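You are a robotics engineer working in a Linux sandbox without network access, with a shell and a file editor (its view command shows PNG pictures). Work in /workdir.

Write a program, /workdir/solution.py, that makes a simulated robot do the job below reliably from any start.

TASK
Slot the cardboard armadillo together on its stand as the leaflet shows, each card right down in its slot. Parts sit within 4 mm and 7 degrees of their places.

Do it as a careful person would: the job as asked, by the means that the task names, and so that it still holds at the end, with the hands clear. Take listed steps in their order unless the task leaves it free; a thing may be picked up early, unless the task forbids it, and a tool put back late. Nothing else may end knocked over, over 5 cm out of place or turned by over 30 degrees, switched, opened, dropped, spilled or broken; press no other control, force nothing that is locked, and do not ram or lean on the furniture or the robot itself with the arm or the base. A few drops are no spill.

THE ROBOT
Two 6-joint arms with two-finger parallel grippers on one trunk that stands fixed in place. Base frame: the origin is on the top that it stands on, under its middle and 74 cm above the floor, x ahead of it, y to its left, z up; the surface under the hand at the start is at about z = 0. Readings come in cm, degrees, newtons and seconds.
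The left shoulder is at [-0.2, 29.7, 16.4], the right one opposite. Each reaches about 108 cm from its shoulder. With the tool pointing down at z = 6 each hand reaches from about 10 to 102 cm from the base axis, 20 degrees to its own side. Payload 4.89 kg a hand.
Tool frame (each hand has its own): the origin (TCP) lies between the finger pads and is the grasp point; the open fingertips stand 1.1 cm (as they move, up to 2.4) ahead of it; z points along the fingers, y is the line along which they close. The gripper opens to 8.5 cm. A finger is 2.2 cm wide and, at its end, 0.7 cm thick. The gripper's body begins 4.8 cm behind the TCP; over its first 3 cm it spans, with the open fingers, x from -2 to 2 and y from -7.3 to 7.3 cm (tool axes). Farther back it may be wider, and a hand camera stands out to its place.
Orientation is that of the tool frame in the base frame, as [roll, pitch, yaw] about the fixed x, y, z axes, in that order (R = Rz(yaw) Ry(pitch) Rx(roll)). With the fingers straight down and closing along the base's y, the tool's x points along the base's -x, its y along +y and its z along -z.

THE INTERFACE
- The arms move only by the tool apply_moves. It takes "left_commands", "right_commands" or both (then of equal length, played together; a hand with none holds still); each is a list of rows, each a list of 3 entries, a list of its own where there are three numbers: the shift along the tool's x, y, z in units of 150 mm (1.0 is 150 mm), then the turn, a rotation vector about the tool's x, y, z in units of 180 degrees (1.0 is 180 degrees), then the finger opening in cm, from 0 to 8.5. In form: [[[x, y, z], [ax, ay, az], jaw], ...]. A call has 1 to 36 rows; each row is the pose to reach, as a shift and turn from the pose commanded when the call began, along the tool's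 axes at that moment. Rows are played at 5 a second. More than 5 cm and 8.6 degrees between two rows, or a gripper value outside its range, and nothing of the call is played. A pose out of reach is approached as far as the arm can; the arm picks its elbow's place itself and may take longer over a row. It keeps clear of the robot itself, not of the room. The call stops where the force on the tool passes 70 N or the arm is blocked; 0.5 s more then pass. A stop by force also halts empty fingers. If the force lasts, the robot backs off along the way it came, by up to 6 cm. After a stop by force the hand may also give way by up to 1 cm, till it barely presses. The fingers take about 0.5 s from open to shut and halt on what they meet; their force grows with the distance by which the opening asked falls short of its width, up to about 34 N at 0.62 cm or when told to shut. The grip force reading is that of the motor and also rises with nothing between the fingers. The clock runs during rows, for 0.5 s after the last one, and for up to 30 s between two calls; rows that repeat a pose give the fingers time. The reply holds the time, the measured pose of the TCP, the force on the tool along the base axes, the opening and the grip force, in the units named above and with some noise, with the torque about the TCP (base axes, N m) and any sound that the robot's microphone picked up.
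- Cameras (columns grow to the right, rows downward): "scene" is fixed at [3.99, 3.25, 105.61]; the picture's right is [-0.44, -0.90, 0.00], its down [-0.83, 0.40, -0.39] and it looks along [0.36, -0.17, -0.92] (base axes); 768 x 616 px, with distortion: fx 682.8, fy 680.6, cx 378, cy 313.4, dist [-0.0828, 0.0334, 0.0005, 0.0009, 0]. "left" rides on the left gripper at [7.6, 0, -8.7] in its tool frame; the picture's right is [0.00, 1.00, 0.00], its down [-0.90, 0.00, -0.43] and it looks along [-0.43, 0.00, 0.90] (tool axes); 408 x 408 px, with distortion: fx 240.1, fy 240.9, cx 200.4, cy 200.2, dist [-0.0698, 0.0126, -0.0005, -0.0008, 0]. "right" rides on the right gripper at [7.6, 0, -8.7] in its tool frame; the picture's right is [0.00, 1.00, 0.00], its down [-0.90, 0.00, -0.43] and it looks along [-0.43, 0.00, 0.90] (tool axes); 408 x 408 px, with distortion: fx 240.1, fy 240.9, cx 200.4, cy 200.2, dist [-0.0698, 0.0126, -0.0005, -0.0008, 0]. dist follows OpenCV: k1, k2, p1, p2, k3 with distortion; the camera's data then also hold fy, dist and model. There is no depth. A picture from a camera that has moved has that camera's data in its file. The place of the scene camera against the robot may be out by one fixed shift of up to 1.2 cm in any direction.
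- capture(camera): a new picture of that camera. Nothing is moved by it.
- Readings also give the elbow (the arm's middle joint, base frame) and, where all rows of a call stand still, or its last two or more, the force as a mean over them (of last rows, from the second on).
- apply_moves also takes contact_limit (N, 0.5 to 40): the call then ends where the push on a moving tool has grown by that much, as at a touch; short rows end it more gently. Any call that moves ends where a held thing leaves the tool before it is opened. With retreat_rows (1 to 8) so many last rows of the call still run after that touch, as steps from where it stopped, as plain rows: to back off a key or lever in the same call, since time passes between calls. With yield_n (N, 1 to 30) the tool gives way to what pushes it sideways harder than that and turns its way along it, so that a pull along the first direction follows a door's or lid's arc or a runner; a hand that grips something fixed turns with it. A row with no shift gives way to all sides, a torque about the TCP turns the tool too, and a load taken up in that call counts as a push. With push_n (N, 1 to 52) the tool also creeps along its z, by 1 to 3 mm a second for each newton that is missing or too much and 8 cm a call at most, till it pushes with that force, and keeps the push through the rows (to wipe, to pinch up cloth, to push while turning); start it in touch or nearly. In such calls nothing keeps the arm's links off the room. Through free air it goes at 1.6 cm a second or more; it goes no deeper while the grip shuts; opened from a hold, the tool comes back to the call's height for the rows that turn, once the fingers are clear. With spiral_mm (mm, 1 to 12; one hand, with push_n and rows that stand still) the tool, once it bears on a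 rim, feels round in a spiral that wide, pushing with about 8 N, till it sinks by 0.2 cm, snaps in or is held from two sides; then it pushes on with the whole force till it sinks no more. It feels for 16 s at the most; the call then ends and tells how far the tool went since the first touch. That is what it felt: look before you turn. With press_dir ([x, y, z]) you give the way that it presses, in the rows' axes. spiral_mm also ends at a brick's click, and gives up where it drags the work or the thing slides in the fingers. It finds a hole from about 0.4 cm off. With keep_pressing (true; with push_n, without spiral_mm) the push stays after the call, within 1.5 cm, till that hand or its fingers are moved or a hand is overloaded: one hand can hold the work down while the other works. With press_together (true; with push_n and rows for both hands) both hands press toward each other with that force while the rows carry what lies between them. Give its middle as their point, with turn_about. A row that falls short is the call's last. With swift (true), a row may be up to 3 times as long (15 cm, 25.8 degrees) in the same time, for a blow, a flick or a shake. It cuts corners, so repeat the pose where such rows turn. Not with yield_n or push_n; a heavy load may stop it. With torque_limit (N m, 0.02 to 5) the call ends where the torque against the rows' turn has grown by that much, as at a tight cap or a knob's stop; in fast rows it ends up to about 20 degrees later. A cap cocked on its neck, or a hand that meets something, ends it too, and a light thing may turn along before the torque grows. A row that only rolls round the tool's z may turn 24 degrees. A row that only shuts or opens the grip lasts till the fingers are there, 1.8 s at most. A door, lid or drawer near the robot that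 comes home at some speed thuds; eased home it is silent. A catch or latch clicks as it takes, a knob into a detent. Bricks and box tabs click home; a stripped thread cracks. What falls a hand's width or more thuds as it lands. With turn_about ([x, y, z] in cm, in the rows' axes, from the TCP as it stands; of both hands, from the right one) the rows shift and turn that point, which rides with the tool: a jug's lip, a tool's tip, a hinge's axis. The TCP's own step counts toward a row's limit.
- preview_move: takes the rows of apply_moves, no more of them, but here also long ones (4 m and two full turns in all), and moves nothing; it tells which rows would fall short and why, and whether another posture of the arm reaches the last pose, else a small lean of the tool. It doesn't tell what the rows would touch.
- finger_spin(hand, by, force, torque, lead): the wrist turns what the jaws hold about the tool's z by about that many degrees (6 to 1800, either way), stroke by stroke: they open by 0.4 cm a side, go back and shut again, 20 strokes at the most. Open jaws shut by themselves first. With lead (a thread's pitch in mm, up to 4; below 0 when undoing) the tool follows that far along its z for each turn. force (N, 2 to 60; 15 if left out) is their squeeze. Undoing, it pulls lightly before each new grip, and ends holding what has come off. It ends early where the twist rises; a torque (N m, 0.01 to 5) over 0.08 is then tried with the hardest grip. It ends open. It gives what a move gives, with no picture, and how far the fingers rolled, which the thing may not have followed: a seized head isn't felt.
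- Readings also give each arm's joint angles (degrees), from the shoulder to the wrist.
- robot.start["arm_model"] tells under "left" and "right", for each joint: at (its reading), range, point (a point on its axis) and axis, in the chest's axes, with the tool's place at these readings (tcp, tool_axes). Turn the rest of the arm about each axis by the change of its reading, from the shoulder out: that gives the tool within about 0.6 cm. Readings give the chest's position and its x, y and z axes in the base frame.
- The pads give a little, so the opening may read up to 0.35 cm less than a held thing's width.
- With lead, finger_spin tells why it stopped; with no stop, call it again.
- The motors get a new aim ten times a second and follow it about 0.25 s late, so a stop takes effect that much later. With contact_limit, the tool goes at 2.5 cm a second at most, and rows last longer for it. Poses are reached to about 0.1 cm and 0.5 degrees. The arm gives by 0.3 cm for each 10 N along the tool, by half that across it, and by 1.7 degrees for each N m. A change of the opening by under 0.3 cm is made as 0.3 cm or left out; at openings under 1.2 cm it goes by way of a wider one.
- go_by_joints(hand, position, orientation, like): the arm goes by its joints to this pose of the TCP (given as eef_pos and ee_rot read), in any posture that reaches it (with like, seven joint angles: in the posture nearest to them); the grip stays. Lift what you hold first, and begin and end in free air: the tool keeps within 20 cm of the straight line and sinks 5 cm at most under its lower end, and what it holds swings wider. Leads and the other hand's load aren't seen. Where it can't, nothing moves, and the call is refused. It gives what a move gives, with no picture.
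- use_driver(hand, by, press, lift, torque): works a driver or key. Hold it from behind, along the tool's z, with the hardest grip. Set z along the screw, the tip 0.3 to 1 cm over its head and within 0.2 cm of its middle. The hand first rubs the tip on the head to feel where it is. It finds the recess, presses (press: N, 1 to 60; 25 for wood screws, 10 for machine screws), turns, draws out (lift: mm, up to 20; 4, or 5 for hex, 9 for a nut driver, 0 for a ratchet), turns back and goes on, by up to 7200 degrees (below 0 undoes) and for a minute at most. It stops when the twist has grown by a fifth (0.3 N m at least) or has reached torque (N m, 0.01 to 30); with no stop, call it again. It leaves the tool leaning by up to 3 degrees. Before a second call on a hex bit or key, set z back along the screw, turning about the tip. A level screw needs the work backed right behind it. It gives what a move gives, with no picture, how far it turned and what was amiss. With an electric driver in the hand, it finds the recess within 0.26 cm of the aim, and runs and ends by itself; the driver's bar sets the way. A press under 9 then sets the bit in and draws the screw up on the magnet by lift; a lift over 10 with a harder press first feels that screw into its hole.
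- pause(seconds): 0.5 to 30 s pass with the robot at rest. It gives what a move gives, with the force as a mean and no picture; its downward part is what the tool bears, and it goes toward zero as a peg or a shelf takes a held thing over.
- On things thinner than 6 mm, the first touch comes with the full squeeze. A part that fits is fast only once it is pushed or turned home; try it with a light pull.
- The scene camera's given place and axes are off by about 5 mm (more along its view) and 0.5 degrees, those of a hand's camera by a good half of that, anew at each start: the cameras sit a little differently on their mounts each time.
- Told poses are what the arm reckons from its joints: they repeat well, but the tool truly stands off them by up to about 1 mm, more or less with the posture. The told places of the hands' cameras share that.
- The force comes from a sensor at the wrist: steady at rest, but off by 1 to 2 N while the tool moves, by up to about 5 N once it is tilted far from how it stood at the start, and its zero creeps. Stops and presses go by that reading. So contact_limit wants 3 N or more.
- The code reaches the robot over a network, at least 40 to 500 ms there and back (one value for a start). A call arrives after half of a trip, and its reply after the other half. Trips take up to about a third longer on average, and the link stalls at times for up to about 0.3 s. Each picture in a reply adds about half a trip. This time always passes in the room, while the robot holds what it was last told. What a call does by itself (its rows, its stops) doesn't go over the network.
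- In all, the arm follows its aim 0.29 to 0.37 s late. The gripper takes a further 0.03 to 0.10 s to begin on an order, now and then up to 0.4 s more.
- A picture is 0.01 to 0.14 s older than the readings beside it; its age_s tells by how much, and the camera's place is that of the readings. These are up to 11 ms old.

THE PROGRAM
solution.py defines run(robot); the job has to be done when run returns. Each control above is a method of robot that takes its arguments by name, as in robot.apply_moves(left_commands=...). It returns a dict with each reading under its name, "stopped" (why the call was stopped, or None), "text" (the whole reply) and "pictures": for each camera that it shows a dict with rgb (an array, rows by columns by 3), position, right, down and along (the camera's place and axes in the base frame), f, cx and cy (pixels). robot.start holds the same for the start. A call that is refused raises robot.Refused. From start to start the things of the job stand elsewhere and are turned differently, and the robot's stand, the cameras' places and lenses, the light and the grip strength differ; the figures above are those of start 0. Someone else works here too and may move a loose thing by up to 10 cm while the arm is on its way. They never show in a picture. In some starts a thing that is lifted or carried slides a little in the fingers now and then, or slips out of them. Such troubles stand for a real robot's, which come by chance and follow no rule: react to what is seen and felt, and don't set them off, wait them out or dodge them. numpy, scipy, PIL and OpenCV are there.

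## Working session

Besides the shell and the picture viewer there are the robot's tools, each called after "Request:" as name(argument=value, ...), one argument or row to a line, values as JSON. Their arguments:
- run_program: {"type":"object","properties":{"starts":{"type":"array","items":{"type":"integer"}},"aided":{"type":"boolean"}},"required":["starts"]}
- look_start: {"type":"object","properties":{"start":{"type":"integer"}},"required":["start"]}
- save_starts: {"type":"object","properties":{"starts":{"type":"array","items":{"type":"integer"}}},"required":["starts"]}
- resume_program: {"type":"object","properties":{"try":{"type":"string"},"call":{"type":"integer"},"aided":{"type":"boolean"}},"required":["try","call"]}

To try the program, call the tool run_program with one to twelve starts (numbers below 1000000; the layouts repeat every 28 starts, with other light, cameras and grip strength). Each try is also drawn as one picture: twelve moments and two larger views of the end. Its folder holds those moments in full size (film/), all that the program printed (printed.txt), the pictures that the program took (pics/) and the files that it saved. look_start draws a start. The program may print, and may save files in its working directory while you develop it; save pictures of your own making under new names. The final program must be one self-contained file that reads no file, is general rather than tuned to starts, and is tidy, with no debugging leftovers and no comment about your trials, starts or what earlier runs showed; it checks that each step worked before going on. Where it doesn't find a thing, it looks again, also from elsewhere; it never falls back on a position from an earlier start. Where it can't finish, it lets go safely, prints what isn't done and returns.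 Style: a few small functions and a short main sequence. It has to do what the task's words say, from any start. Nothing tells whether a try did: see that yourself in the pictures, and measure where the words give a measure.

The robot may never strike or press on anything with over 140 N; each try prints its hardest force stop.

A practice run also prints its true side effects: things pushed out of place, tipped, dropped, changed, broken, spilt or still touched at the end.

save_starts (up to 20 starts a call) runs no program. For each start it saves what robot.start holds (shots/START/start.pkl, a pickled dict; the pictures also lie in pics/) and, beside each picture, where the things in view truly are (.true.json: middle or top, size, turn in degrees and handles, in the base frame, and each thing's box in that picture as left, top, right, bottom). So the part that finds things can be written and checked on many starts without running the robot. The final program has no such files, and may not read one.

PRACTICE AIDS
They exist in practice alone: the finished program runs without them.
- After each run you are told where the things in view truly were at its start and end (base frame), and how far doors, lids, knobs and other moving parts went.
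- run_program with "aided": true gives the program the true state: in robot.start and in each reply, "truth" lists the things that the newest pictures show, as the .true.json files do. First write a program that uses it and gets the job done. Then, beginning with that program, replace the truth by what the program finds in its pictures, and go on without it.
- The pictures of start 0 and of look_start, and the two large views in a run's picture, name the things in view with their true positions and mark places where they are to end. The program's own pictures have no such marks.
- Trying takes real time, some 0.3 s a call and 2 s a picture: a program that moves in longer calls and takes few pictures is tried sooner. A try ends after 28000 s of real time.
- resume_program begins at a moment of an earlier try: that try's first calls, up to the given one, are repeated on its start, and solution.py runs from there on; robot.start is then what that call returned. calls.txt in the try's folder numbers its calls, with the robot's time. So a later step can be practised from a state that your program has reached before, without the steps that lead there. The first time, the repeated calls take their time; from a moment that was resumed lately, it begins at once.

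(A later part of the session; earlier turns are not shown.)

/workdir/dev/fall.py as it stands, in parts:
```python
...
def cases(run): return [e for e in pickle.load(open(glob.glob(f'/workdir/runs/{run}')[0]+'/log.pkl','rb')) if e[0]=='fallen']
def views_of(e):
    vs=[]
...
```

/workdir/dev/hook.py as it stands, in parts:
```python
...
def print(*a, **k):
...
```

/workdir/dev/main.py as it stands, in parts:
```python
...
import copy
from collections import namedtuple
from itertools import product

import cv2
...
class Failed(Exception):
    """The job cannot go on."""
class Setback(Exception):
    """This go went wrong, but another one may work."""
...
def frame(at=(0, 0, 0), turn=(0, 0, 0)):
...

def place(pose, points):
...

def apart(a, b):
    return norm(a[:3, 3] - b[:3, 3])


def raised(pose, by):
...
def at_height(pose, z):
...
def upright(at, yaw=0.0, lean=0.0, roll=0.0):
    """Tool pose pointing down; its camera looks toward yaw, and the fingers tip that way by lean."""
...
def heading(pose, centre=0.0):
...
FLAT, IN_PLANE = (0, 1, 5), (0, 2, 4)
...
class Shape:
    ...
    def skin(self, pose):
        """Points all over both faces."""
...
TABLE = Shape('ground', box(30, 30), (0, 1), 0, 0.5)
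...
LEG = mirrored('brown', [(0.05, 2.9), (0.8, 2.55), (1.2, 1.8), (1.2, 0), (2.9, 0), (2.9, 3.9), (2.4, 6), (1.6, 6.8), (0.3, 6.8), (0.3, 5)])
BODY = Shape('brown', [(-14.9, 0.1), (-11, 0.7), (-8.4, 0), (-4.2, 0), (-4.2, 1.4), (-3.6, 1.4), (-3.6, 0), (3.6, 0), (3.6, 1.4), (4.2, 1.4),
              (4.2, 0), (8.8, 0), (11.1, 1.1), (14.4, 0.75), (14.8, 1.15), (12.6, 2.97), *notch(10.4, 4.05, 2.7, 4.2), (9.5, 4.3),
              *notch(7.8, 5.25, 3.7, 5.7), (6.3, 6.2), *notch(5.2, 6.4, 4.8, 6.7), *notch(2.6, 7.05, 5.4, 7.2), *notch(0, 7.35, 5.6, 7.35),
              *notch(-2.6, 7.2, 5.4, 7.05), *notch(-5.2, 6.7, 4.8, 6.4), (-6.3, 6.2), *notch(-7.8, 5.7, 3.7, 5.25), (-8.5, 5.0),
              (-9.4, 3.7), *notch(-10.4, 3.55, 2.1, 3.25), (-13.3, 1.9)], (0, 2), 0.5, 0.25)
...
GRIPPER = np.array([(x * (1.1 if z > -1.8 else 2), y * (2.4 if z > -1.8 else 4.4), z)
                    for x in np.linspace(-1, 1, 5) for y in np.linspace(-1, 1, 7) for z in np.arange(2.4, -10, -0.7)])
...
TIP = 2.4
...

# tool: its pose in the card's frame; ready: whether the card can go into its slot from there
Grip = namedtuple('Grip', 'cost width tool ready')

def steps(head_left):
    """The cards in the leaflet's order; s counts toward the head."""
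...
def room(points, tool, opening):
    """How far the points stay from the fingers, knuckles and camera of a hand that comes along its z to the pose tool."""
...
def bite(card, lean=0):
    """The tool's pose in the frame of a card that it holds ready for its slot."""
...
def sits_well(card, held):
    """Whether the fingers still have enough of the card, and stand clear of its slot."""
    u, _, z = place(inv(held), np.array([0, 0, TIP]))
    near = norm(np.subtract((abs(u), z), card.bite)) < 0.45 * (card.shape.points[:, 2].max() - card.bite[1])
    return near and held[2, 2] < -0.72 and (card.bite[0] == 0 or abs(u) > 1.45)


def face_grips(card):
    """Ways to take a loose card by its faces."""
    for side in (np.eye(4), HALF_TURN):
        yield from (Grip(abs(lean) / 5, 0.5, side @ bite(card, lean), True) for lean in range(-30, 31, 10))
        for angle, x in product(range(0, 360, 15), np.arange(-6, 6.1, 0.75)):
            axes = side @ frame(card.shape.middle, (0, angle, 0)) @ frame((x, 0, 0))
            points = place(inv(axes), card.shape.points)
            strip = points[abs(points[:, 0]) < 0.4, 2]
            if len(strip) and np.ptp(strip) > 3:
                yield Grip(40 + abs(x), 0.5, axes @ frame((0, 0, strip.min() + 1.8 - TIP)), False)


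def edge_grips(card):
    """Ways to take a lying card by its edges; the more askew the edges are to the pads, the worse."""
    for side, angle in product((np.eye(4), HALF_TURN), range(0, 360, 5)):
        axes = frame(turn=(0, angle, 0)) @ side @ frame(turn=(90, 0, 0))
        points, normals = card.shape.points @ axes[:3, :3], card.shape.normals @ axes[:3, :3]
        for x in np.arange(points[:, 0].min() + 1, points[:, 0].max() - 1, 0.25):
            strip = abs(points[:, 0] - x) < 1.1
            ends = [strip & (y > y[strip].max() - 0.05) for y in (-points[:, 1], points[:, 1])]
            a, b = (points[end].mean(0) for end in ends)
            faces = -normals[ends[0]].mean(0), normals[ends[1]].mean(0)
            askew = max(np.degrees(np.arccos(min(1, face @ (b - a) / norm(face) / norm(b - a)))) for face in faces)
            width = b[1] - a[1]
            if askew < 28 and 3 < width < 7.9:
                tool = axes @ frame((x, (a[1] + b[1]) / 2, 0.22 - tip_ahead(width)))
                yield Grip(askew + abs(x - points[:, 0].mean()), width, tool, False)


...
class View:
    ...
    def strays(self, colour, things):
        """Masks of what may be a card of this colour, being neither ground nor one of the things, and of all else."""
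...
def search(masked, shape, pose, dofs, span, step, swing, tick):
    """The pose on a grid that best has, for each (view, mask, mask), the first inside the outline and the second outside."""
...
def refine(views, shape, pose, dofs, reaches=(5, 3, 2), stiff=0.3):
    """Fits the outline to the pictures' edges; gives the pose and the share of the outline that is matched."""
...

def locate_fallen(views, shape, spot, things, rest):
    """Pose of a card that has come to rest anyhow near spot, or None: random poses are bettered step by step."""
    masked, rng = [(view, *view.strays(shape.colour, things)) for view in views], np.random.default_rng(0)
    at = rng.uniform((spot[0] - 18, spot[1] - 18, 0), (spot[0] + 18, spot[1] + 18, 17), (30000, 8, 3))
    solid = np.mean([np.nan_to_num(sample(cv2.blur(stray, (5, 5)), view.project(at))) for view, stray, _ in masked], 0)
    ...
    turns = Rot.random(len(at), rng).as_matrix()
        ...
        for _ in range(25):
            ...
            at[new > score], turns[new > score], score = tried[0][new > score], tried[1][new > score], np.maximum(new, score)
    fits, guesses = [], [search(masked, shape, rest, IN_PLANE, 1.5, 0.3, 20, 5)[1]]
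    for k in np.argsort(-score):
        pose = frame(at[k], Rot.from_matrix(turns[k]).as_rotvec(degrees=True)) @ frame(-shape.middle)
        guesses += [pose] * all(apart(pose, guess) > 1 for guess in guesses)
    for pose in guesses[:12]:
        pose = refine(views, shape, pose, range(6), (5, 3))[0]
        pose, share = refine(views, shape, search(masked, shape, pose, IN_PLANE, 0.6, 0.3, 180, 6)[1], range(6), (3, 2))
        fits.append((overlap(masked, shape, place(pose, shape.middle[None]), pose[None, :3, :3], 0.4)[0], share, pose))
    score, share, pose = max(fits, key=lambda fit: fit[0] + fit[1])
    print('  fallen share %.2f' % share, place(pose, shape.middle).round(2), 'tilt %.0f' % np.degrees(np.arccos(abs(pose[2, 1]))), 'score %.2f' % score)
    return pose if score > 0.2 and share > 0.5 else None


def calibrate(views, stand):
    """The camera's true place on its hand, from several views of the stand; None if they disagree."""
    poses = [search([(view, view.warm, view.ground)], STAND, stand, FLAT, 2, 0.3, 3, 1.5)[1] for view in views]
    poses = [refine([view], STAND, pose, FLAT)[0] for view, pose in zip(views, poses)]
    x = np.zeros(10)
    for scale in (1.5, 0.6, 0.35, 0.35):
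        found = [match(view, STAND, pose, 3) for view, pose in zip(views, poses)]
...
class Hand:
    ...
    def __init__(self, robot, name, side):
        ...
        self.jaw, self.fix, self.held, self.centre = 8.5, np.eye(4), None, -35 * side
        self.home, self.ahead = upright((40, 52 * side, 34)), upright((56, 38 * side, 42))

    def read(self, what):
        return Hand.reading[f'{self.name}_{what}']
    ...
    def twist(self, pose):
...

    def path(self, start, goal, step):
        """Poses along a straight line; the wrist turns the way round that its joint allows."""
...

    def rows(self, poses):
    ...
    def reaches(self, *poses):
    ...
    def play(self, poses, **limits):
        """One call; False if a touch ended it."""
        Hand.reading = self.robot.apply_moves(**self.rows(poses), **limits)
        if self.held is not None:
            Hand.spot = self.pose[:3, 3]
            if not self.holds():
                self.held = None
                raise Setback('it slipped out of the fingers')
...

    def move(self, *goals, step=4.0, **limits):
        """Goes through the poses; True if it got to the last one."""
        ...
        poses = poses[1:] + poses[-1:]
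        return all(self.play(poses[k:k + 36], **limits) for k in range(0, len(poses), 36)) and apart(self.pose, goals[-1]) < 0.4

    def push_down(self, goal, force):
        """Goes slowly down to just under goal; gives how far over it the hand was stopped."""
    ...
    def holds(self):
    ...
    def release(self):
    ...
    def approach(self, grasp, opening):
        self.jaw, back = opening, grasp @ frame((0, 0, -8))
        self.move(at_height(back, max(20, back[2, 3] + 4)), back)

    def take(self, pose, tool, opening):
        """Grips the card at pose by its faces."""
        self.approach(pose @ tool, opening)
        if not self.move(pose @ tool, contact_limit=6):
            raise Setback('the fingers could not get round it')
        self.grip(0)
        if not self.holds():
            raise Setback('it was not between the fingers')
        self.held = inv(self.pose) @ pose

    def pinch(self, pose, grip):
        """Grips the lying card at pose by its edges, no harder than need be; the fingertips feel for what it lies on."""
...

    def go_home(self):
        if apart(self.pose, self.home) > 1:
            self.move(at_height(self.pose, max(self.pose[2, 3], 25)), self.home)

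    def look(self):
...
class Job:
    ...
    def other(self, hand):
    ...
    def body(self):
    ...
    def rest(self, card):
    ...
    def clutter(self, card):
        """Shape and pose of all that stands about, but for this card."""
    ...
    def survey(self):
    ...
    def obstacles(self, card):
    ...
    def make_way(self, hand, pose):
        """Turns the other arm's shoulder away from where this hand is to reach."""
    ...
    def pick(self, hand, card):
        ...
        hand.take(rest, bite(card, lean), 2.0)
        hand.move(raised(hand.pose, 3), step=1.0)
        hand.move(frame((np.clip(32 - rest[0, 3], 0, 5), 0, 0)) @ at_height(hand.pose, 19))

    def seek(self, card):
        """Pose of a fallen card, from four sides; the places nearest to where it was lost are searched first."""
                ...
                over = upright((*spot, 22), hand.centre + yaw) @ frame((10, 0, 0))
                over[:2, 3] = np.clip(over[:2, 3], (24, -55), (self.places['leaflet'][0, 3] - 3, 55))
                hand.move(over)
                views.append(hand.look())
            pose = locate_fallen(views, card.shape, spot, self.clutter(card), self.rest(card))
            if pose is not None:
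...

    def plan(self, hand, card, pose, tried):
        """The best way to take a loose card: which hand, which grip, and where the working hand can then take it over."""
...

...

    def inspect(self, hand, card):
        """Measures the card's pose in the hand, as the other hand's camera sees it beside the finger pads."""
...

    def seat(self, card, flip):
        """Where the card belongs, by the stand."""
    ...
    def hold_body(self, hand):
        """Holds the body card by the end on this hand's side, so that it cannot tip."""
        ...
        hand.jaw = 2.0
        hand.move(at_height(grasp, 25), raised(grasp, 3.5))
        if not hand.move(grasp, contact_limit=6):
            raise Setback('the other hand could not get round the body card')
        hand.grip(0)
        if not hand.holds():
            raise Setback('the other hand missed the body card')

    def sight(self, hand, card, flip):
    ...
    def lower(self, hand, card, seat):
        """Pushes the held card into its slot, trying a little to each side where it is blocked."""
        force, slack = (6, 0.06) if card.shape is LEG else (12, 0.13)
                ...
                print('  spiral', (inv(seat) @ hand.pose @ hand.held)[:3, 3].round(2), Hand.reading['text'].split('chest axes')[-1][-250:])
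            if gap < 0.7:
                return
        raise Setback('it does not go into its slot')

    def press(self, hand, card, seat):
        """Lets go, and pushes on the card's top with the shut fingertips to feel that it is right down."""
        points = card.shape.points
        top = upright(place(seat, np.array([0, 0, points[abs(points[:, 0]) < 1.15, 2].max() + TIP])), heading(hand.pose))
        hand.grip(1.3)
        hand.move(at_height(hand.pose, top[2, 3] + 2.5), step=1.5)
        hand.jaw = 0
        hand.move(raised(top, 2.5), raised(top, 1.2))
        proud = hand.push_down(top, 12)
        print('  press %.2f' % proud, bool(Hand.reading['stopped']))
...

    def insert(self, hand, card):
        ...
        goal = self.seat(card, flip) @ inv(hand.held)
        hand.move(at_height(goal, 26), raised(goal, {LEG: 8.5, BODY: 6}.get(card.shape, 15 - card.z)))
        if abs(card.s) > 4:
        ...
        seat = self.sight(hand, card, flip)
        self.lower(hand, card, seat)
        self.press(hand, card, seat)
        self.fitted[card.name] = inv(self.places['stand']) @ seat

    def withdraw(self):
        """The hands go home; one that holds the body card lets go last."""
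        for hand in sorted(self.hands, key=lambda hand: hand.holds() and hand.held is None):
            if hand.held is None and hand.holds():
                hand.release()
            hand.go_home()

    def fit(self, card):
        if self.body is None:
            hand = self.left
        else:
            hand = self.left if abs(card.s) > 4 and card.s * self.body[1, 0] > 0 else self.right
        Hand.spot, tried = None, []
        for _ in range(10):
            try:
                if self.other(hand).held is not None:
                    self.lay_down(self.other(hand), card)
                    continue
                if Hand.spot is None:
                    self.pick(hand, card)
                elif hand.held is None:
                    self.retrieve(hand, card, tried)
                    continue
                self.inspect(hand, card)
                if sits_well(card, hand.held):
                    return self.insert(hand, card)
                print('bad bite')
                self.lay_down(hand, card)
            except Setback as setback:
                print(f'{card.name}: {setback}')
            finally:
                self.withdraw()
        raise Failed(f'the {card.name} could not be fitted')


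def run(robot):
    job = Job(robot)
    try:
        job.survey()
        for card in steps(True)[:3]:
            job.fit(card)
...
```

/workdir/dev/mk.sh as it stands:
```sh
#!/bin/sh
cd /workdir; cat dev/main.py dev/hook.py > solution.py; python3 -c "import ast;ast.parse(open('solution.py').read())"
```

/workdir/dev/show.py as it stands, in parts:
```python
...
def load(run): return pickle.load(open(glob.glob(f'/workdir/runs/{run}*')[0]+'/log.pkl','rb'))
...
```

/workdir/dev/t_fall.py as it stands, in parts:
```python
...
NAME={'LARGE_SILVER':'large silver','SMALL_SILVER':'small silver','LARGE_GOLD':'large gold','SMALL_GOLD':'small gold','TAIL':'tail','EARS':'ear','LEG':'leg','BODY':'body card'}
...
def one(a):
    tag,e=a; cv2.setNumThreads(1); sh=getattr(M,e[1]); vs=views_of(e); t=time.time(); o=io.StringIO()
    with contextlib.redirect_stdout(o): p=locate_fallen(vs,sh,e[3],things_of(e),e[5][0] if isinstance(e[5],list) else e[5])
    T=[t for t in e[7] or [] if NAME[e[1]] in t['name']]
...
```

```bash
cd /workdir; cat > dev/layouts.py <<'E'
import json,glob,sys
sys.path.insert(0,'/workdir/dev')
from main import *
def layout(s):
    T={}
    for f in glob.glob(f'/workdir/shots/{s}/pics/*.true.json'):
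        t=json.load(open(f)); t=t if isinstance(t,list) else t['things']
        for x in t: T[x['name']]=x
    P={}
    P['stand']=frame(T['slotted stand']['centre'],(0,0,T['slotted stand']['yaw']))
    b=T['long body card']; yaw=(b['yaw']+90)%180-90
    P['body board']=frame((*b['centre'][:2],0.3),(0,0,yaw))@frame((0,-6,0))
    if 'band board' in T: P['band board']=frame((*T['band board']['centre'][:2],0.3),(0,0,T['band board']['yaw']+90))
    else: P['band board']=frame((b['centre'][0]+1,b['centre'][1]-60,0.3))
    P['leaflet']=frame((T['armadillo leaflet']['centre'][0]-9.6,0,0),(0,28,0))
    return P
if __name__=='__main__':
  for s in range(28):
    try: P=layout(s)
    except KeyError as e: print(s,e); continue
    job=Job.__new__(Job); job.places=P; job.fitted={}
    C=steps(True)
    for c in C[:10]: job.fitted[c.name]=frame((0,0,0)) ; job.fitted.pop(c.name); job.fitted[c.name]=inv(P['stand'])@job.seat(c,0)
    pts=job.obstacles(C[10]); pts=pts[pts[:,2]<15]
    out=[]
    for x0 in (16,20,24):
        spots=np.array(list(product(np.arange(x0,P['leaflet'][0,3]),range(-24,25))))
        cl=KDTree(pts[:,:2]).query(spots)[0]; k=cl.argmax(); out.append((spots[k].round().tolist(),round(cl[k],1)))
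    print(s,out)
E
python3 dev/layouts.py
```

```text
0 [([16.0, -10.0], np.float64(9.8)), ([20.0, 7.0], np.float64(8.1)), ([42.0, 6.0], np.float64(8.0))]
1 [([16.0, -11.0], np.float64(11.6)), ([20.0, -11.0], np.float64(8.7)), ([49.0, -10.0], np.float64(7.4))]
2 [([16.0, -13.0], np.float64(14.3)), ([20.0, -14.0], np.float64(11.8)), ([24.0, -15.0], np.float64(9.7))]
3 [([16.0, -8.0], np.float64(12.0)), ([20.0, -7.0], np.float64(9.8)), ([24.0, -7.0], np.float64(8.5))]
4 [([16.0, -15.0], np.float64(9.7)), ([20.0, -17.0], np.float64(7.3)), ([24.0, -18.0], np.float64(6.1))]
5 [([16.0, -3.0], np.float64(15.4)), ([20.0, -4.0], np.float64(11.8)), ([24.0, -6.0], np.float64(9.0))]
6 [([16.0, -14.0], np.float64(9.8)), ([42.0, 2.0], np.float64(9.0)), ([42.0, 2.0], np.float64(9.0))]
7 [([16.0, -10.0], np.float64(10.9)), ([20.0, -10.0], np.float64(9.2)), ([41.0, -12.0], np.float64(9.1))]
8 [([16.0, -15.0], np.float64(12.2)), ([20.0, -16.0], np.float64(9.0)), ([48.0, -1.0], np.float64(7.1))]
9 [([16.0, 3.0], np.float64(19.3)), ([20.0, 2.0], np.float64(17.4)), ([24.0, -1.0], np.float64(13.9))]
10 [([16.0, -8.0], np.float64(15.6)), ([20.0, -8.0], np.float64(13.4)), ([24.0, -6.0], np.float64(12.0))]
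11 [([16.0, -7.0], np.float64(13.0)), ([20.0, -4.0], np.float64(10.0)), ([24.0, -2.0], np.float64(7.1))]
12 [([16.0, 6.0], np.float64(10.2)), ([20.0, 7.0], np.float64(8.8)), ([43.0, -11.0], np.float64(8.4))]
13 [([16.0, -11.0], np.float64(10.5)), ([20.0, -11.0], np.float64(9.1)), ([24.0, -11.0], np.float64(8.0))]
14 [([16.0, -6.0], np.float64(12.9)), ([20.0, -8.0], np.float64(10.7)), ([24.0, -10.0], np.float64(8.4))]
15 [([16.0, -17.0], np.float64(12.0)), ([20.0, -20.0], np.float64(8.8)), ([44.0, -2.0], np.float64(7.4))]
16 [([35.0, -14.0], np.float64(10.3)), ([35.0, -14.0], np.float64(10.3)), ([35.0, -14.0], np.float64(10.3))]
17 [([16.0, 6.0], np.float64(10.2)), ([21.0, 7.0], np.float64(9.0)), ([24.0, 7.0], np.float64(8.5))]
18 [([16.0, -13.0], np.float64(15.4)), ([20.0, -14.0], np.float64(12.9)), ([24.0, -15.0], np.float64(10.2))]
19 [([42.0, 7.0], np.float64(9.0)), ([42.0, 7.0], np.float64(9.0)), ([42.0, 7.0], np.float64(9.0))]
20 [([16.0, 11.0], np.float64(9.7)), ([20.0, 12.0], np.float64(8.1)), ([44.0, -7.0], np.float64(7.2))]
21 [([38.0, 0.0], np.float64(7.5)), ([38.0, 0.0], np.float64(7.5)), ([38.0, 0.0], np.float64(7.5))]
22 [([16.0, -5.0], np.float64(12.9)), ([20.0, 12.0], np.float64(9.2)), ([48.0, 12.0], np.float64(8.8))]
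23 [([16.0, -3.0], np.float64(17.3)), ([20.0, -5.0], np.float64(13.8)), ([24.0, -9.0], np.float64(10.3))]
24 [([16.0, 1.0], np.float64(9.2)), ([39.0, -15.0], np.float64(7.4)), ([39.0, -15.0], np.float64(7.4))]
25 [([16.0, 2.0], np.float64(9.8)), ([20.0, 3.0], np.float64(8.0)), ([39.0, -15.0], np.float64(6.7))]
26 [([16.0, 5.0], np.float64(10.8)), ([20.0, 6.0], np.float64(10.0)), ([25.0, 7.0], np.float64(9.0))]
27 [([16.0, 2.0], np.float64(11.3)), ([20.0, 2.0], np.float64(8.6)), ([46.0, 2.0], np.float64(8.5))]
```

```bash
cd /workdir/dev; cat fall.py | head -20; cat > t_flat.py <<'E'
import sys; sys.path.insert(0,'/workdir/dev')
from t_fall import *
for d in sorted(glob.glob('/workdir/runs/02[12]*')):
    run=d.split('/')[-1]
    for i,e in enumerate(cases(run)):
        p=e[6]
        if p is None or len(e[2])!=4: continue
        sh=getattr(M,e[1]); vs=views_of(e); at=place(p,(sh.points.max(0)+sh.points.min(0))/2)
        T=min([t for t in e[7] if NAME[e[1]] in t['name']],key=lambda t:norm(t['centre']-at))
        tilt=np.degrees(np.arccos(abs(p[2,1])))
        if tilt>20: continue
        n=p[:3,1]*np.sign(p[2,1]); mid=place(p,sh.middle)
        flat=frame((*mid[:2],0.25 if mid[2]<0.7 else 0.85),Rot.align_vectors([[0,0,1]],[n])[0].as_rotvec(degrees=True))@frame(-mid)@p
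        q,s=refine(vs,sh,flat,IN_PLANE,(3,2)); s0=refine(vs,sh,p,range(6),(2,))[1]
        print(run,i,e[1],'true',T['centre'],90-T['tilt'],'fit',at.round(2),round(tilt,1),'share %.2f flat %.2f'%(s0,s),place(q,(sh.points.max(0)+sh.points.min(0))/2).round(2))
E
python3 t_flat.py
```

```text
"""fall.py RUN list | RUN idx... : pictures of fallen cards with the fit"""
import sys; sys.path.insert(0,'/workdir/dev')
from show import *
import main as M
def cases(run): return [e for e in pickle.load(open(glob.glob(f'/workdir/runs/{run}')[0]+'/log.pkl','rb')) if e[0]=='fallen']
def views_of(e):
    vs=[]
    for pic,pose in e[2]:
        v=View(pic,np.eye(4)); v.pose=pose; vs.append(v)
    return vs
def tile(v,sh,pose,at,label,size=330,w=200):
    im=np.ascontiguousarray(v.pic['rgb'][...,::-1]); c=v.project(np.array(at,float)); k=size/w
    A=np.array([[k,0,size/2-k*c[0]],[0,k,size/2-k*c[1]]]); im=cv2.warpAffine(im,A,(size,size),flags=cv2.INTER_CUBIC)
    if pose is not None:
        for p in (v.project(place(pose,sh.outline(pose,v.pose[:3,3])))@A[:,:2].T+A[:,2])[::2]: cv2.circle(im,(int(p[0]*8),int(p[1]*8)),6,(0,0,255),-1,cv2.LINE_AA,3)
    cv2.putText(im,label,(3,14),0,0.5,(255,255,255),1); return im
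if __name__=='__main__':
    ims=[]
    for a in sys.argv[1:]:
        run,idx=a.split(':'); C=cases(run)
022_start14 3 SMALL_SILVER true [18.2, -6.2, 0.3] 0 fit [18.22 -6.16  0.38] 0.7 share 0.99 flat 0.97 [18.18 -6.16  0.25]
022_start14 4 SMALL_SILVER true [17.8, -7.0, 0.3] 0 fit [17.78 -6.96  0.37] 0.3 share 0.95 flat 0.91 [17.75 -6.97  0.25]
022_start14 5 SMALL_SILVER true [17.7, -7.0, 0.3] 0 fit [17.72 -6.94  0.37] 0.5 share 0.98 flat 0.95 [17.69 -6.94  0.25]
022_start21 16 LARGE_GOLD true [33.1, 3.2, 1.6] -1 fit [33.12  3.25  1.66] 18.1 share 0.95 flat 0.50 [32.97  3.25  0.85]
022_start24 0 LEG true [18.0, 4.6, 0.3] 0 fit [18.09  4.59  0.46] 2.8 share 0.93 flat 0.83 [18.07  4.61  0.25]
022_start24 1 LEG true [18.8, 4.6, 0.3] 0 fit [18.87  4.65  0.46] 2.8 share 0.93 flat 0.84 [18.85  4.66  0.25]
022_start24 2 LEG true [19.8, 4.7, 0.3] 0 fit [19.81  4.68  0.48] 3.0 share 0.93 flat 0.83 [19.8   4.7   0.25]
022_start24 3 LEG true [20.7, 4.7, 0.3] 0 fit [20.7   4.74  0.47] 2.7 share 0.95 flat 0.81 [20.7   4.76  0.25]
022_start24 4 LEG true [17.3, 4.0, 0.3] 0 fit [17.31  3.98  0.5 ] 3.8 share 0.91 flat 0.80 [17.29  3.99  0.25]
022_start6 0 LEG true [46.1, -10.6, 0.3] 0 fit [ 46.18 -10.63   0.49] 3.8 share 0.67 flat 0.63 [ 46.19 -10.62   0.25]
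022_start6 1 LEG true [46.1, -10.6, 0.3] 0 fit [ 46.21 -10.61   0.36] 0.4 share 0.82 flat 0.77 [ 46.21 -10.6    0.25]
022_start9 0 LEG true [50.6, 23.9, 0.9] 0 fit [50.55 23.91  0.97] 1.6 share 0.86 flat 0.85 [50.56 23.91  0.85]
022_start9 1 LEG true [50.6, 23.9, 0.9] 0 fit [50.53 23.92  0.94] 0.2 share 0.81 flat 0.81 [50.54 23.92  0.85]
```

```bash
cd /workdir/dev; cp main.py main_v3.py; python3 - <<'E'
s=open('main.py').read()
def rep(a,b,n=1):
    global s
    assert s.count(a)>=1,a
    assert n!=1 or s.count(a)==1,(s.count(a),a)
    s=s.replace(a,b)
rep('''def apart(a, b):
    return norm(a[:3, 3] - b[:3, 3])
''','''def apart(a, b, lever=0):
    """Distance between two poses; a turn counts as it moves the end of the lever."""
    return norm((a - b) * (lever, lever, lever, 1))
''')
rep('''# tool: its pose in the card's frame; ready: whether the card can go into its slot from there
Grip = namedtuple('Grip', 'cost width tool ready')''','''# tool: its pose in the card's frame
Grip = namedtuple('Grip', 'cost width tool')''')
rep("return near and held[2, 2] < -0.72 and (card.bite[0] == 0 or abs(u) > 1.45)","return near and held[2, 2] < -0.89 and (card.bite[0] == 0 or abs(u) > 1.45)")
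rep('''def face_grips(card):''','''def can_stand(tool):
    """Whether a card that the tool holds so can be stood on its foot."""
    return tool[2, 2] < -0.7


def face_grips(card):''')
rep("yield from (Grip(abs(lean) / 5, 0.5, side @ bite(card, lean), True) for lean in range(-30, 31, 10))","yield from (Grip(abs(lean) / 5, 0.5, side @ bite(card, lean)) for lean in range(-24, 25, 8))")
rep("yield Grip(40 + abs(x), 0.5, axes @ frame((0, 0, strip.min() + 1.8 - TIP)), False)","yield Grip(25 + abs(x), 0.5, axes @ frame((0, 0, strip.min() + 1.8 - TIP)))")
rep("yield Grip(askew + abs(x - points[:, 0].mean()), width, tool, False)","yield Grip(askew + abs(x - points[:, 0].mean()), width, tool)")
# finder
rep('''def locate_fallen(views, shape, spot, things, rest):
    """Pose of a card that has come to rest anyhow near spot, or None: random poses are bettered step by step."""
    masked, rng = [(view, *view.strays(shape.colour, things)) for view in views], np.random.default_rng(0)
''','''def swarm(masked, shape, spot):
    """Distinct poses near spot that suit the masks, the best first: random ones, bettered step by step."""
    rng, poses = np.random.default_rng(0), []
''')
rep('''    fits, guesses = [], [search(masked, shape, rest, IN_PLANE, 1.5, 0.3, 20, 5)[1]]
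    for k in np.argsort(-score):
        pose = frame(at[k], Rot.from_matrix(turns[k]).as_rotvec(degrees=True)) @ frame(-shape.middle)
        guesses += [pose] * all(apart(pose, guess) > 1 for guess in guesses)
    for pose in guesses[:12]:
''','''    for k in np.argsort(-score):
        pose = frame(at[k], Rot.from_matrix(turns[k]).as_rotvec(degrees=True)) @ frame(-shape.middle)
        poses += [pose] * all(apart(pose, other) > 1 for other in poses)
    return poses


def flattened(shape, pose):
    """The nearest pose in which the card lies flat on the table or on a board."""
    middle = place(pose, shape.middle)
    level = Rot.align_vectors([(0, 0, np.sign(pose[2, 1]))], [pose[:3, 1]])[0].as_rotvec(degrees=True)
    return frame((*middle[:2], 0.25 if middle[2] < 0.7 else 0.85), level) @ frame(-middle) @ pose


def locate_fallen(views, shape, spot, things, likely):
    """Pose of a card that has come to rest anyhow near spot or in one of the likely poses, or None."""
    masked, fits = [(view, *view.strays(shape.colour, things)) for view in views], []
    for pose in [search(masked, shape, pose, IN_PLANE, 1.5, 0.3, 20, 5)[1] for pose in likely] + swarm(masked, shape, spot)[:11]:
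''')
rep('''    print('  fallen share %.2f' % share,''','''    flat, flat_share = refine(views, shape, flattened(shape, pose), IN_PLANE, (3, 2))
    if apart(flat, pose, 7) < 1.3 and flat_share > share - 0.17:
        pose = flat
    print('  fallen share %.2f' % share,''')
# hand
rep('''        """One call; False if a touch ended it."""
        Hand.reading = self.robot.apply_moves(**self.rows(poses), **limits)
''','''        """One call; False if a touch ended it."""
        try:
            Hand.reading = self.robot.apply_moves(**self.rows(poses), **limits)
        except self.robot.Refused as refusal:
            raise Setback(refusal) from refusal
''')
rep('''        return all(self.play(poses[k:k + 36], **limits) for k in range(0, len(poses), 36)) and apart(self.pose, goals[-1]) < 0.4
''','''        calls = [poses[k:k + 36] for k in range(0, len(poses), 36)]
        return all(self.play(call, **limits) and apart(self.pose, call[-1], 5) < 0.5 for call in calls)

    def reach(self, *goals):
        if not self.move(*goals):
            raise Setback(f'the {self.name} hand cannot get there')
''')
rep('''    def path(self, start, goal, step):''','''    def wrist(self, tool):
        """The middles of the wrist's joints, with the tool at this pose."""
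        middle = place(tool, np.array([0, 0, -24]))
        across = np.cross((0, 0, 1), middle - (6, 42 * self.side, 0))
        inward = np.cross(across, tool[:3, 2])
        return np.cumsum([middle, 10 * inward / norm(inward), 12.7 * self.side * across / norm(across)], 0)

    def path(self, start, goal, step):''')
rep('''        self.home, self.ahead = upright((40, 52 * side, 34)), upright((56, 38 * side, 42))
''','''        self.home, self.ahead = upright((40, 52 * side, 34)), upright((56, 38 * side, 42))
        self.meeting = upright((32, 4 * side, 26), -20 * side, 0, -45 * side)
''')
rep("        self.move(at_height(back, max(20, back[2, 3] + 4)), back)\n","        self.reach(at_height(back, max(20, back[2, 3] + 4)), back)\n")
rep('''        self.approach(pose @ tool, opening)
        if not self.move(pose @ tool, contact_limit=6):
            raise Setback('the fingers could not get round it')
        self.grip(0)
        if not self.holds():
            raise Setback('it was not between the fingers')
        self.held = inv(self.pose) @ pose
''','''        self.approach(pose @ tool, opening)
        self.close_on(pose @ tool)
        self.held = inv(self.pose) @ pose
''')
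rep('''    def take(self, pose, tool, opening):''','''    def close_on(self, grasp):
        """Feels its way to the grasp and shuts the fingers on a card's faces."""
        if not self.move(grasp, contact_limit=6):
            raise Setback(f'the {self.name} fingers could not get round the card')
        self.grip(0)
        if not self.holds():
            raise Setback(f'the {self.name} fingers found no card')

    def take(self, pose, tool, opening):''')
rep('''    def go_home(self):
        if apart(self.pose, self.home) > 1:
            self.move(at_height(self.pose, max(self.pose[2, 3], 25)), self.home)
''','''    def lift(self):
        """Raises the held card over all else, and away from the shoulder."""
        self.move(raised(self.pose, 3), step=1.0)
        self.move(frame((np.clip(32 - self.pose[0, 3], 0, 5), 0, 0)) @ at_height(self.pose, max(20, self.pose[2, 3] + 3)))

    def go_home(self):
        if apart(self.pose, self.home) > 1:
            back = self.pose @ frame((0, 0, -6 * (self.held is None and self.pose[2, 3] < 30)))
            self.move(back, at_height(back, max(back[2, 3], 25)), self.home)
''')
rep('''        hand.move(raised(hand.pose, 3), step=1.0)
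        hand.move(frame((np.clip(32 - rest[0, 3], 0, 5), 0, 0)) @ at_height(hand.pose, 19))
''','''        hand.lift()
''')
rep("over[:2, 3] = np.clip(over[:2, 3], (24, -55), (self.places['leaflet'][0, 3] - 3, 55))","over[:2, 3] = np.clip(over[:2, 3], (24 if abs(over[1, 3]) < 20 else 31, -55), (self.places['leaflet'][0, 3] - 3, 55))")
rep("pose = locate_fallen(views, card.shape, spot, self.clutter(card), self.rest(card))","pose = locate_fallen(views, card.shape, spot, self.clutter(card), (self.rest(card), self.seat(card, 0)))")
a=s.index("    def plan(self"); b=s.index("    def inspect(self")
s=s[:a]+'''    def plans(self, hand, card, pose, points):
        """Ways to take a loose card: cost, which hand, which grip, and where the working hand then takes it over."""
        points, giver = points[norm(points[:, :2] - Hand.spot[:2], axis=1) < 17], self.other(hand)
        for grip in (*face_grips(card), *edge_grips(card)):
            grasp = pose @ grip.tool
            if grasp[2, 2] < -0.64 and (free := room(points, grasp, min(grip.width + 0.9, 8.5))) > 0.1:
                cost = grip.cost + 8 * max(0, 1 - free) + 15 * (1 + grasp[2, 2])
                yield cost + 40 * (not can_stand(grip.tool)), hand, grip, None
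                yield cost + 45, giver, grip, None
                taker = frame(turn=(0, 0, 180 * (grip.tool[1, 2] * hand.side < 0))) @ bite(card)
                spare = room(place(taker, GRIPPER), grip.tool, grip.width)
                if grip.width > 1 and spare > 0.25 and giver.twist(hand.meeting @ inv(taker) @ grip.tool) < 150:
                    yield cost + 3 * max(0, 1.5 - spare), giver, grip, taker

    def choose(self, hand, card, pose, tried):
        """The best of the plans that is in reach, leaves the wrist clear, and has not failed before."""
        points = np.vstack([self.obstacles(card), TABLE.skin(frame((*Hand.spot[:2], 0)))]) - (0, 0, 0.25)
        plans = sorted(self.plans(hand, card, pose, points),
                       key=lambda plan: plan[0] + 20 * sum(apart(pose @ plan[2].tool, old, 2) < 1.5 for old in tried))
        tree = KDTree(points)
        plans = [plan for plan in plans if tree.query(plan[1].wrist(pose @ plan[2].tool))[0].min() > 7.5]
        for cost, picker, grip, taker in plans[:10] + plans[10::len(plans) // 30 + 1]:
            self.make_way(picker, pose)
            grasp = pose @ grip.tool
            if picker.twist(grasp) < 160 and picker.reaches(at_height(grasp @ frame((0, 0, -8)), 20), grasp @ frame((0, 0, -8)), grasp):
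                print('  plans', f'{len(plans)}:{cost:.0f}{picker.name[0]}{"F" if grip.width < 1 else "E"}{"" if taker is None else "H"}')
                tried.append(grasp)
                return picker, grip, taker
        raise Failed(f'the {card.name} lies where it cannot be taken')

    def draw_out(self, hand, card):
        """Lifts a loose card, first drawing it out sideways if it lies under the model."""
        x, y, z = place(inv(self.places['stand']) @ hand.pose @ hand.held, card.shape.points).T
        side, start = np.sign(y.mean()), raised(hand.pose, 0.8)
        under = self.body is not None and abs(x).min() < 15 and z.min() < 3.4
        out = frame(self.places['stand'][:3, 1] * side * max(0, 5.6 - (y * side).min()) * under) @ start
        hand.move(start, out, step=1.0, contact_limit=8)
        hand.lift()

    def set_down(self, hand, card, turn):
        """Brings the held card down on the clearest bit of the table, with the tool turned as given."""
        outline = place(turn @ hand.held, card.shape.points[::4])
        centred = frame((*-outline.mean(0)[:2], -outline[:, 2].min()))
        points = self.obstacles(card)
        tree = KDTree(points[:, :2])

        def merit(spot):
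            clear = tree.query(place(spot @ centred, outline)[:, :2])[0].min()
            return min(clear, 5) + min(room(points, spot @ centred @ turn, hand.jaw + 1.6), 3) - 0.1 * apart(spot, frame((32, 0, 0)))

        spots = product(np.arange(20, self.places['leaflet'][0, 3], 3), range(-24, 52 if card.shape is BODY else 25, 3), (-45, 0, 45))
        tool = max((frame((x, y, 0), (0, 0, yaw)) for x, y, yaw in spots), key=merit) @ centred @ turn
        print('  lay', tool[:2, 3].round(1), round(heading(tool)))
        hand.reach(at_height(hand.pose, 26), at_height(tool, 26), raised(tool, 2.5))
        hand.push_down(tool, 4)

    def lay_down(self, hand, card):
        """Leaves the card lying on the table."""
        self.set_down(hand, card, upright((0, 0, 0), 0, 0, -25 * hand.side * (hand.jaw == 0)))
        hand.release()
        hand.move(hand.pose @ frame((0, 0, -6)), step=1.5)

    def regrip(self, hand, card):
        """Stands the card on the table and slides the loosened fingers to their proper place on it."""
        side = frame(turn=(0, 0, 180 * (hand.held[1, 1] < 0)))
        self.set_down(hand, card, side @ inv(hand.held))
        pose = at_height(hand.pose @ hand.held, 0)
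        hand.grip(1.3)
        hand.close_on(pose @ side @ bite(card))
        hand.held = inv(hand.pose) @ pose
        hand.lift()

    def hand_over(self, giver, hand, taker):
        """The giver holds the card out by its edges, and the hand takes it by its faces."""
        offer = hand.meeting @ inv(taker) @ inv(giver.held)
        giver.reach(at_height(giver.pose, offer[2, 3]), offer)
        hand.take(giver.pose @ giver.held, taker, 1.9)
        giver.release()

    def retrieve(self, hand, card, tried):
        """Gets a fallen card into the hand, or at least to a better place."""
        pose = self.seek(card)
        picker, grip, taker = self.choose(hand, card, pose, tried)
        if Hand.spot[2] > 7 and self.body is not None:
            self.hold_body(self.other(picker))
        if grip.width > 1:
            picker.pinch(pose, grip)
        else:
            picker.take(pose, grip.tool, 1.4)
        self.draw_out(picker, card)
        if taker is not None:
            self.hand_over(picker, hand, taker)
        elif picker is not hand or not can_stand(grip.tool):
            self.lay_down(picker, card)

'''+s[b:]
rep('''        hand.move(at_height(grasp, 25), raised(grasp, 3.5))
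        if not hand.move(grasp, contact_limit=6):
            raise Setback('the other hand could not get round the body card')
        hand.grip(0)
        if not hand.holds():
            raise Setback('the other hand missed the body card')
''','''        hand.reach(at_height(grasp, 25), raised(grasp, 3.5))
        hand.close_on(grasp)
''')
rep('''            if gap < 0.7:
                return
        raise Setback('it does not go into its slot')

    def press(self, hand, card, seat):''','''            if gap < 0.7:
                return gap
        if gap > card.lead - 1:
            raise Setback('it does not go into its slot')
        return gap

    def press(self, hand, card, seat, gap):''')
rep('''"""Pushes the held card into its slot, trying a little to each side where it is blocked."""''','''"""Pushes the held card into its slot, trying a little to each side where it is blocked; gives what is left to go."""''')
rep('''        hand.move(at_height(hand.pose, top[2, 3] + 2.5), step=1.5)
        hand.jaw = 0
        hand.move(raised(top, 2.5), raised(top, 1.2))
''','''        hand.move(at_height(hand.pose, top[2, 3] + gap + 2.5), step=1.5)
        hand.jaw = 0
        hand.move(raised(top, gap + 2.5), raised(top, gap + 1.2))
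''')
rep("        hand.move(at_height(goal, 26), raised(goal, {LEG: 8.5, BODY: 6}.get(card.shape, 15 - card.z)))","        hand.reach(at_height(goal, 26), raised(goal, {LEG: 8.5, BODY: 6}.get(card.shape, 15 - card.z)))")
rep('''        self.lower(hand, card, seat)
        self.press(hand, card, seat)
''','''        self.press(hand, card, seat, self.lower(hand, card, seat))
''')
a=s.index("    def withdraw(self")
s=s[:a]+'''    def withdraw(self):
        """The hands go home: first an empty one, last one that holds the body card."""
        for hand in sorted(self.hands, key=lambda hand: hand.holds() * (1 + (hand.held is None))):
            if hand.held is None and hand.holds():
                hand.release()
            hand.go_home()

    def advance(self, hand, card, tried):
        """Takes the card one stage nearer to its slot, from wherever it is."""
        if self.other(hand).held is not None:
            return self.lay_down(self.other(hand), card)
        if Hand.spot is None:
            self.pick(hand, card)
        elif hand.held is None:
            return self.retrieve(hand, card, tried)
        self.inspect(hand, card)
        if sits_well(card, hand.held):
            return self.insert(hand, card)
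        print('bad bite')
        return self.regrip(hand, card) if can_stand(inv(hand.held)) else self.lay_down(hand, card)

    def fit(self, card):
        """Has goes at the card till it is in its slot; after two that leave it unlifted, it counts as fallen."""
        by_left = self.body is None or abs(card.s) > 4 and card.s * self.body[1, 0] > 0
        Hand.spot, tried = None, []
        for go in range(16):
            if go == 2 and Hand.spot is None:
                Hand.spot = self.rest(card)[:3, 3]
            try:
                self.advance(self.left if by_left else self.right, card, tried)
            except Setback as setback:
                print(f'{card.name}: {setback}')
            self.withdraw()
            if card.name in self.fitted:
                return
        raise Failed(f'the {card.name} could not be fitted')

    def give_up(self, trouble):
        """Puts down what is held, takes the hands away and tells what is left."""
        left = [card for card in steps(True) if card.name not in self.fitted]
        print(f'Stopped: {trouble}. Not fitted: {", ".join(card.name for card in left) or "nothing"}.')
        for hand in self.hands:
            with suppress(Setback):
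                if hand.held is not None:
                    self.lay_down(hand, left[0])
        with suppress(Setback):
            self.withdraw()


def run(robot):
    job = Job(robot)
    try:
        job.survey()
        for card in steps(True)[:3]:
            job.fit(card)
        for card in steps(job.body[1, 0] > 0)[3:]:
            job.fit(card)
    except (Failed, Setback) as trouble:
        job.give_up(trouble)
'''
rep("from collections import namedtuple\n","from collections import namedtuple\nfrom contextlib import suppress\n")
open('main.py','w').write(s)
E
sed -i 's/def locate_fallen(views, shape, spot, things, rest):/def locate_fallen(views, shape, spot, things, rest):/' drop.py
sed -i "s/e\[5\]\[0\] if isinstance(e\[5\],list) else e\[5\]/e[5] if isinstance(e[5],(list,tuple)) else [e[5]]/" t_fall.py
python3 t_fall.py 022_start24:0,4 022_start6:0 022_start21:16
```

```text
24:0 LEG 0.93 [18.07  4.52  0.25] tilt nan score 0.88 err 0.09  3s
24:4 LEG 0.91 [17.37  3.99  0.25] tilt 0 score 0.84 err 0.05  3s
6:0 LEG 0.69 [ 46.27 -10.62   0.25] tilt nan score 0.62 err 0.10  3s
21:16 LARGE_GOLD 0.96 [32.9   4.1   1.68] tilt 18 score 0.68 err 0.08  3s
```

```bash
cd /workdir/dev; sed -i "s/np.arccos(abs(pose\[2, 1\]))/np.arccos(min(1, abs(pose[2, 1])))/" main.py; sh mk.sh
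```

```text
(no output)
```

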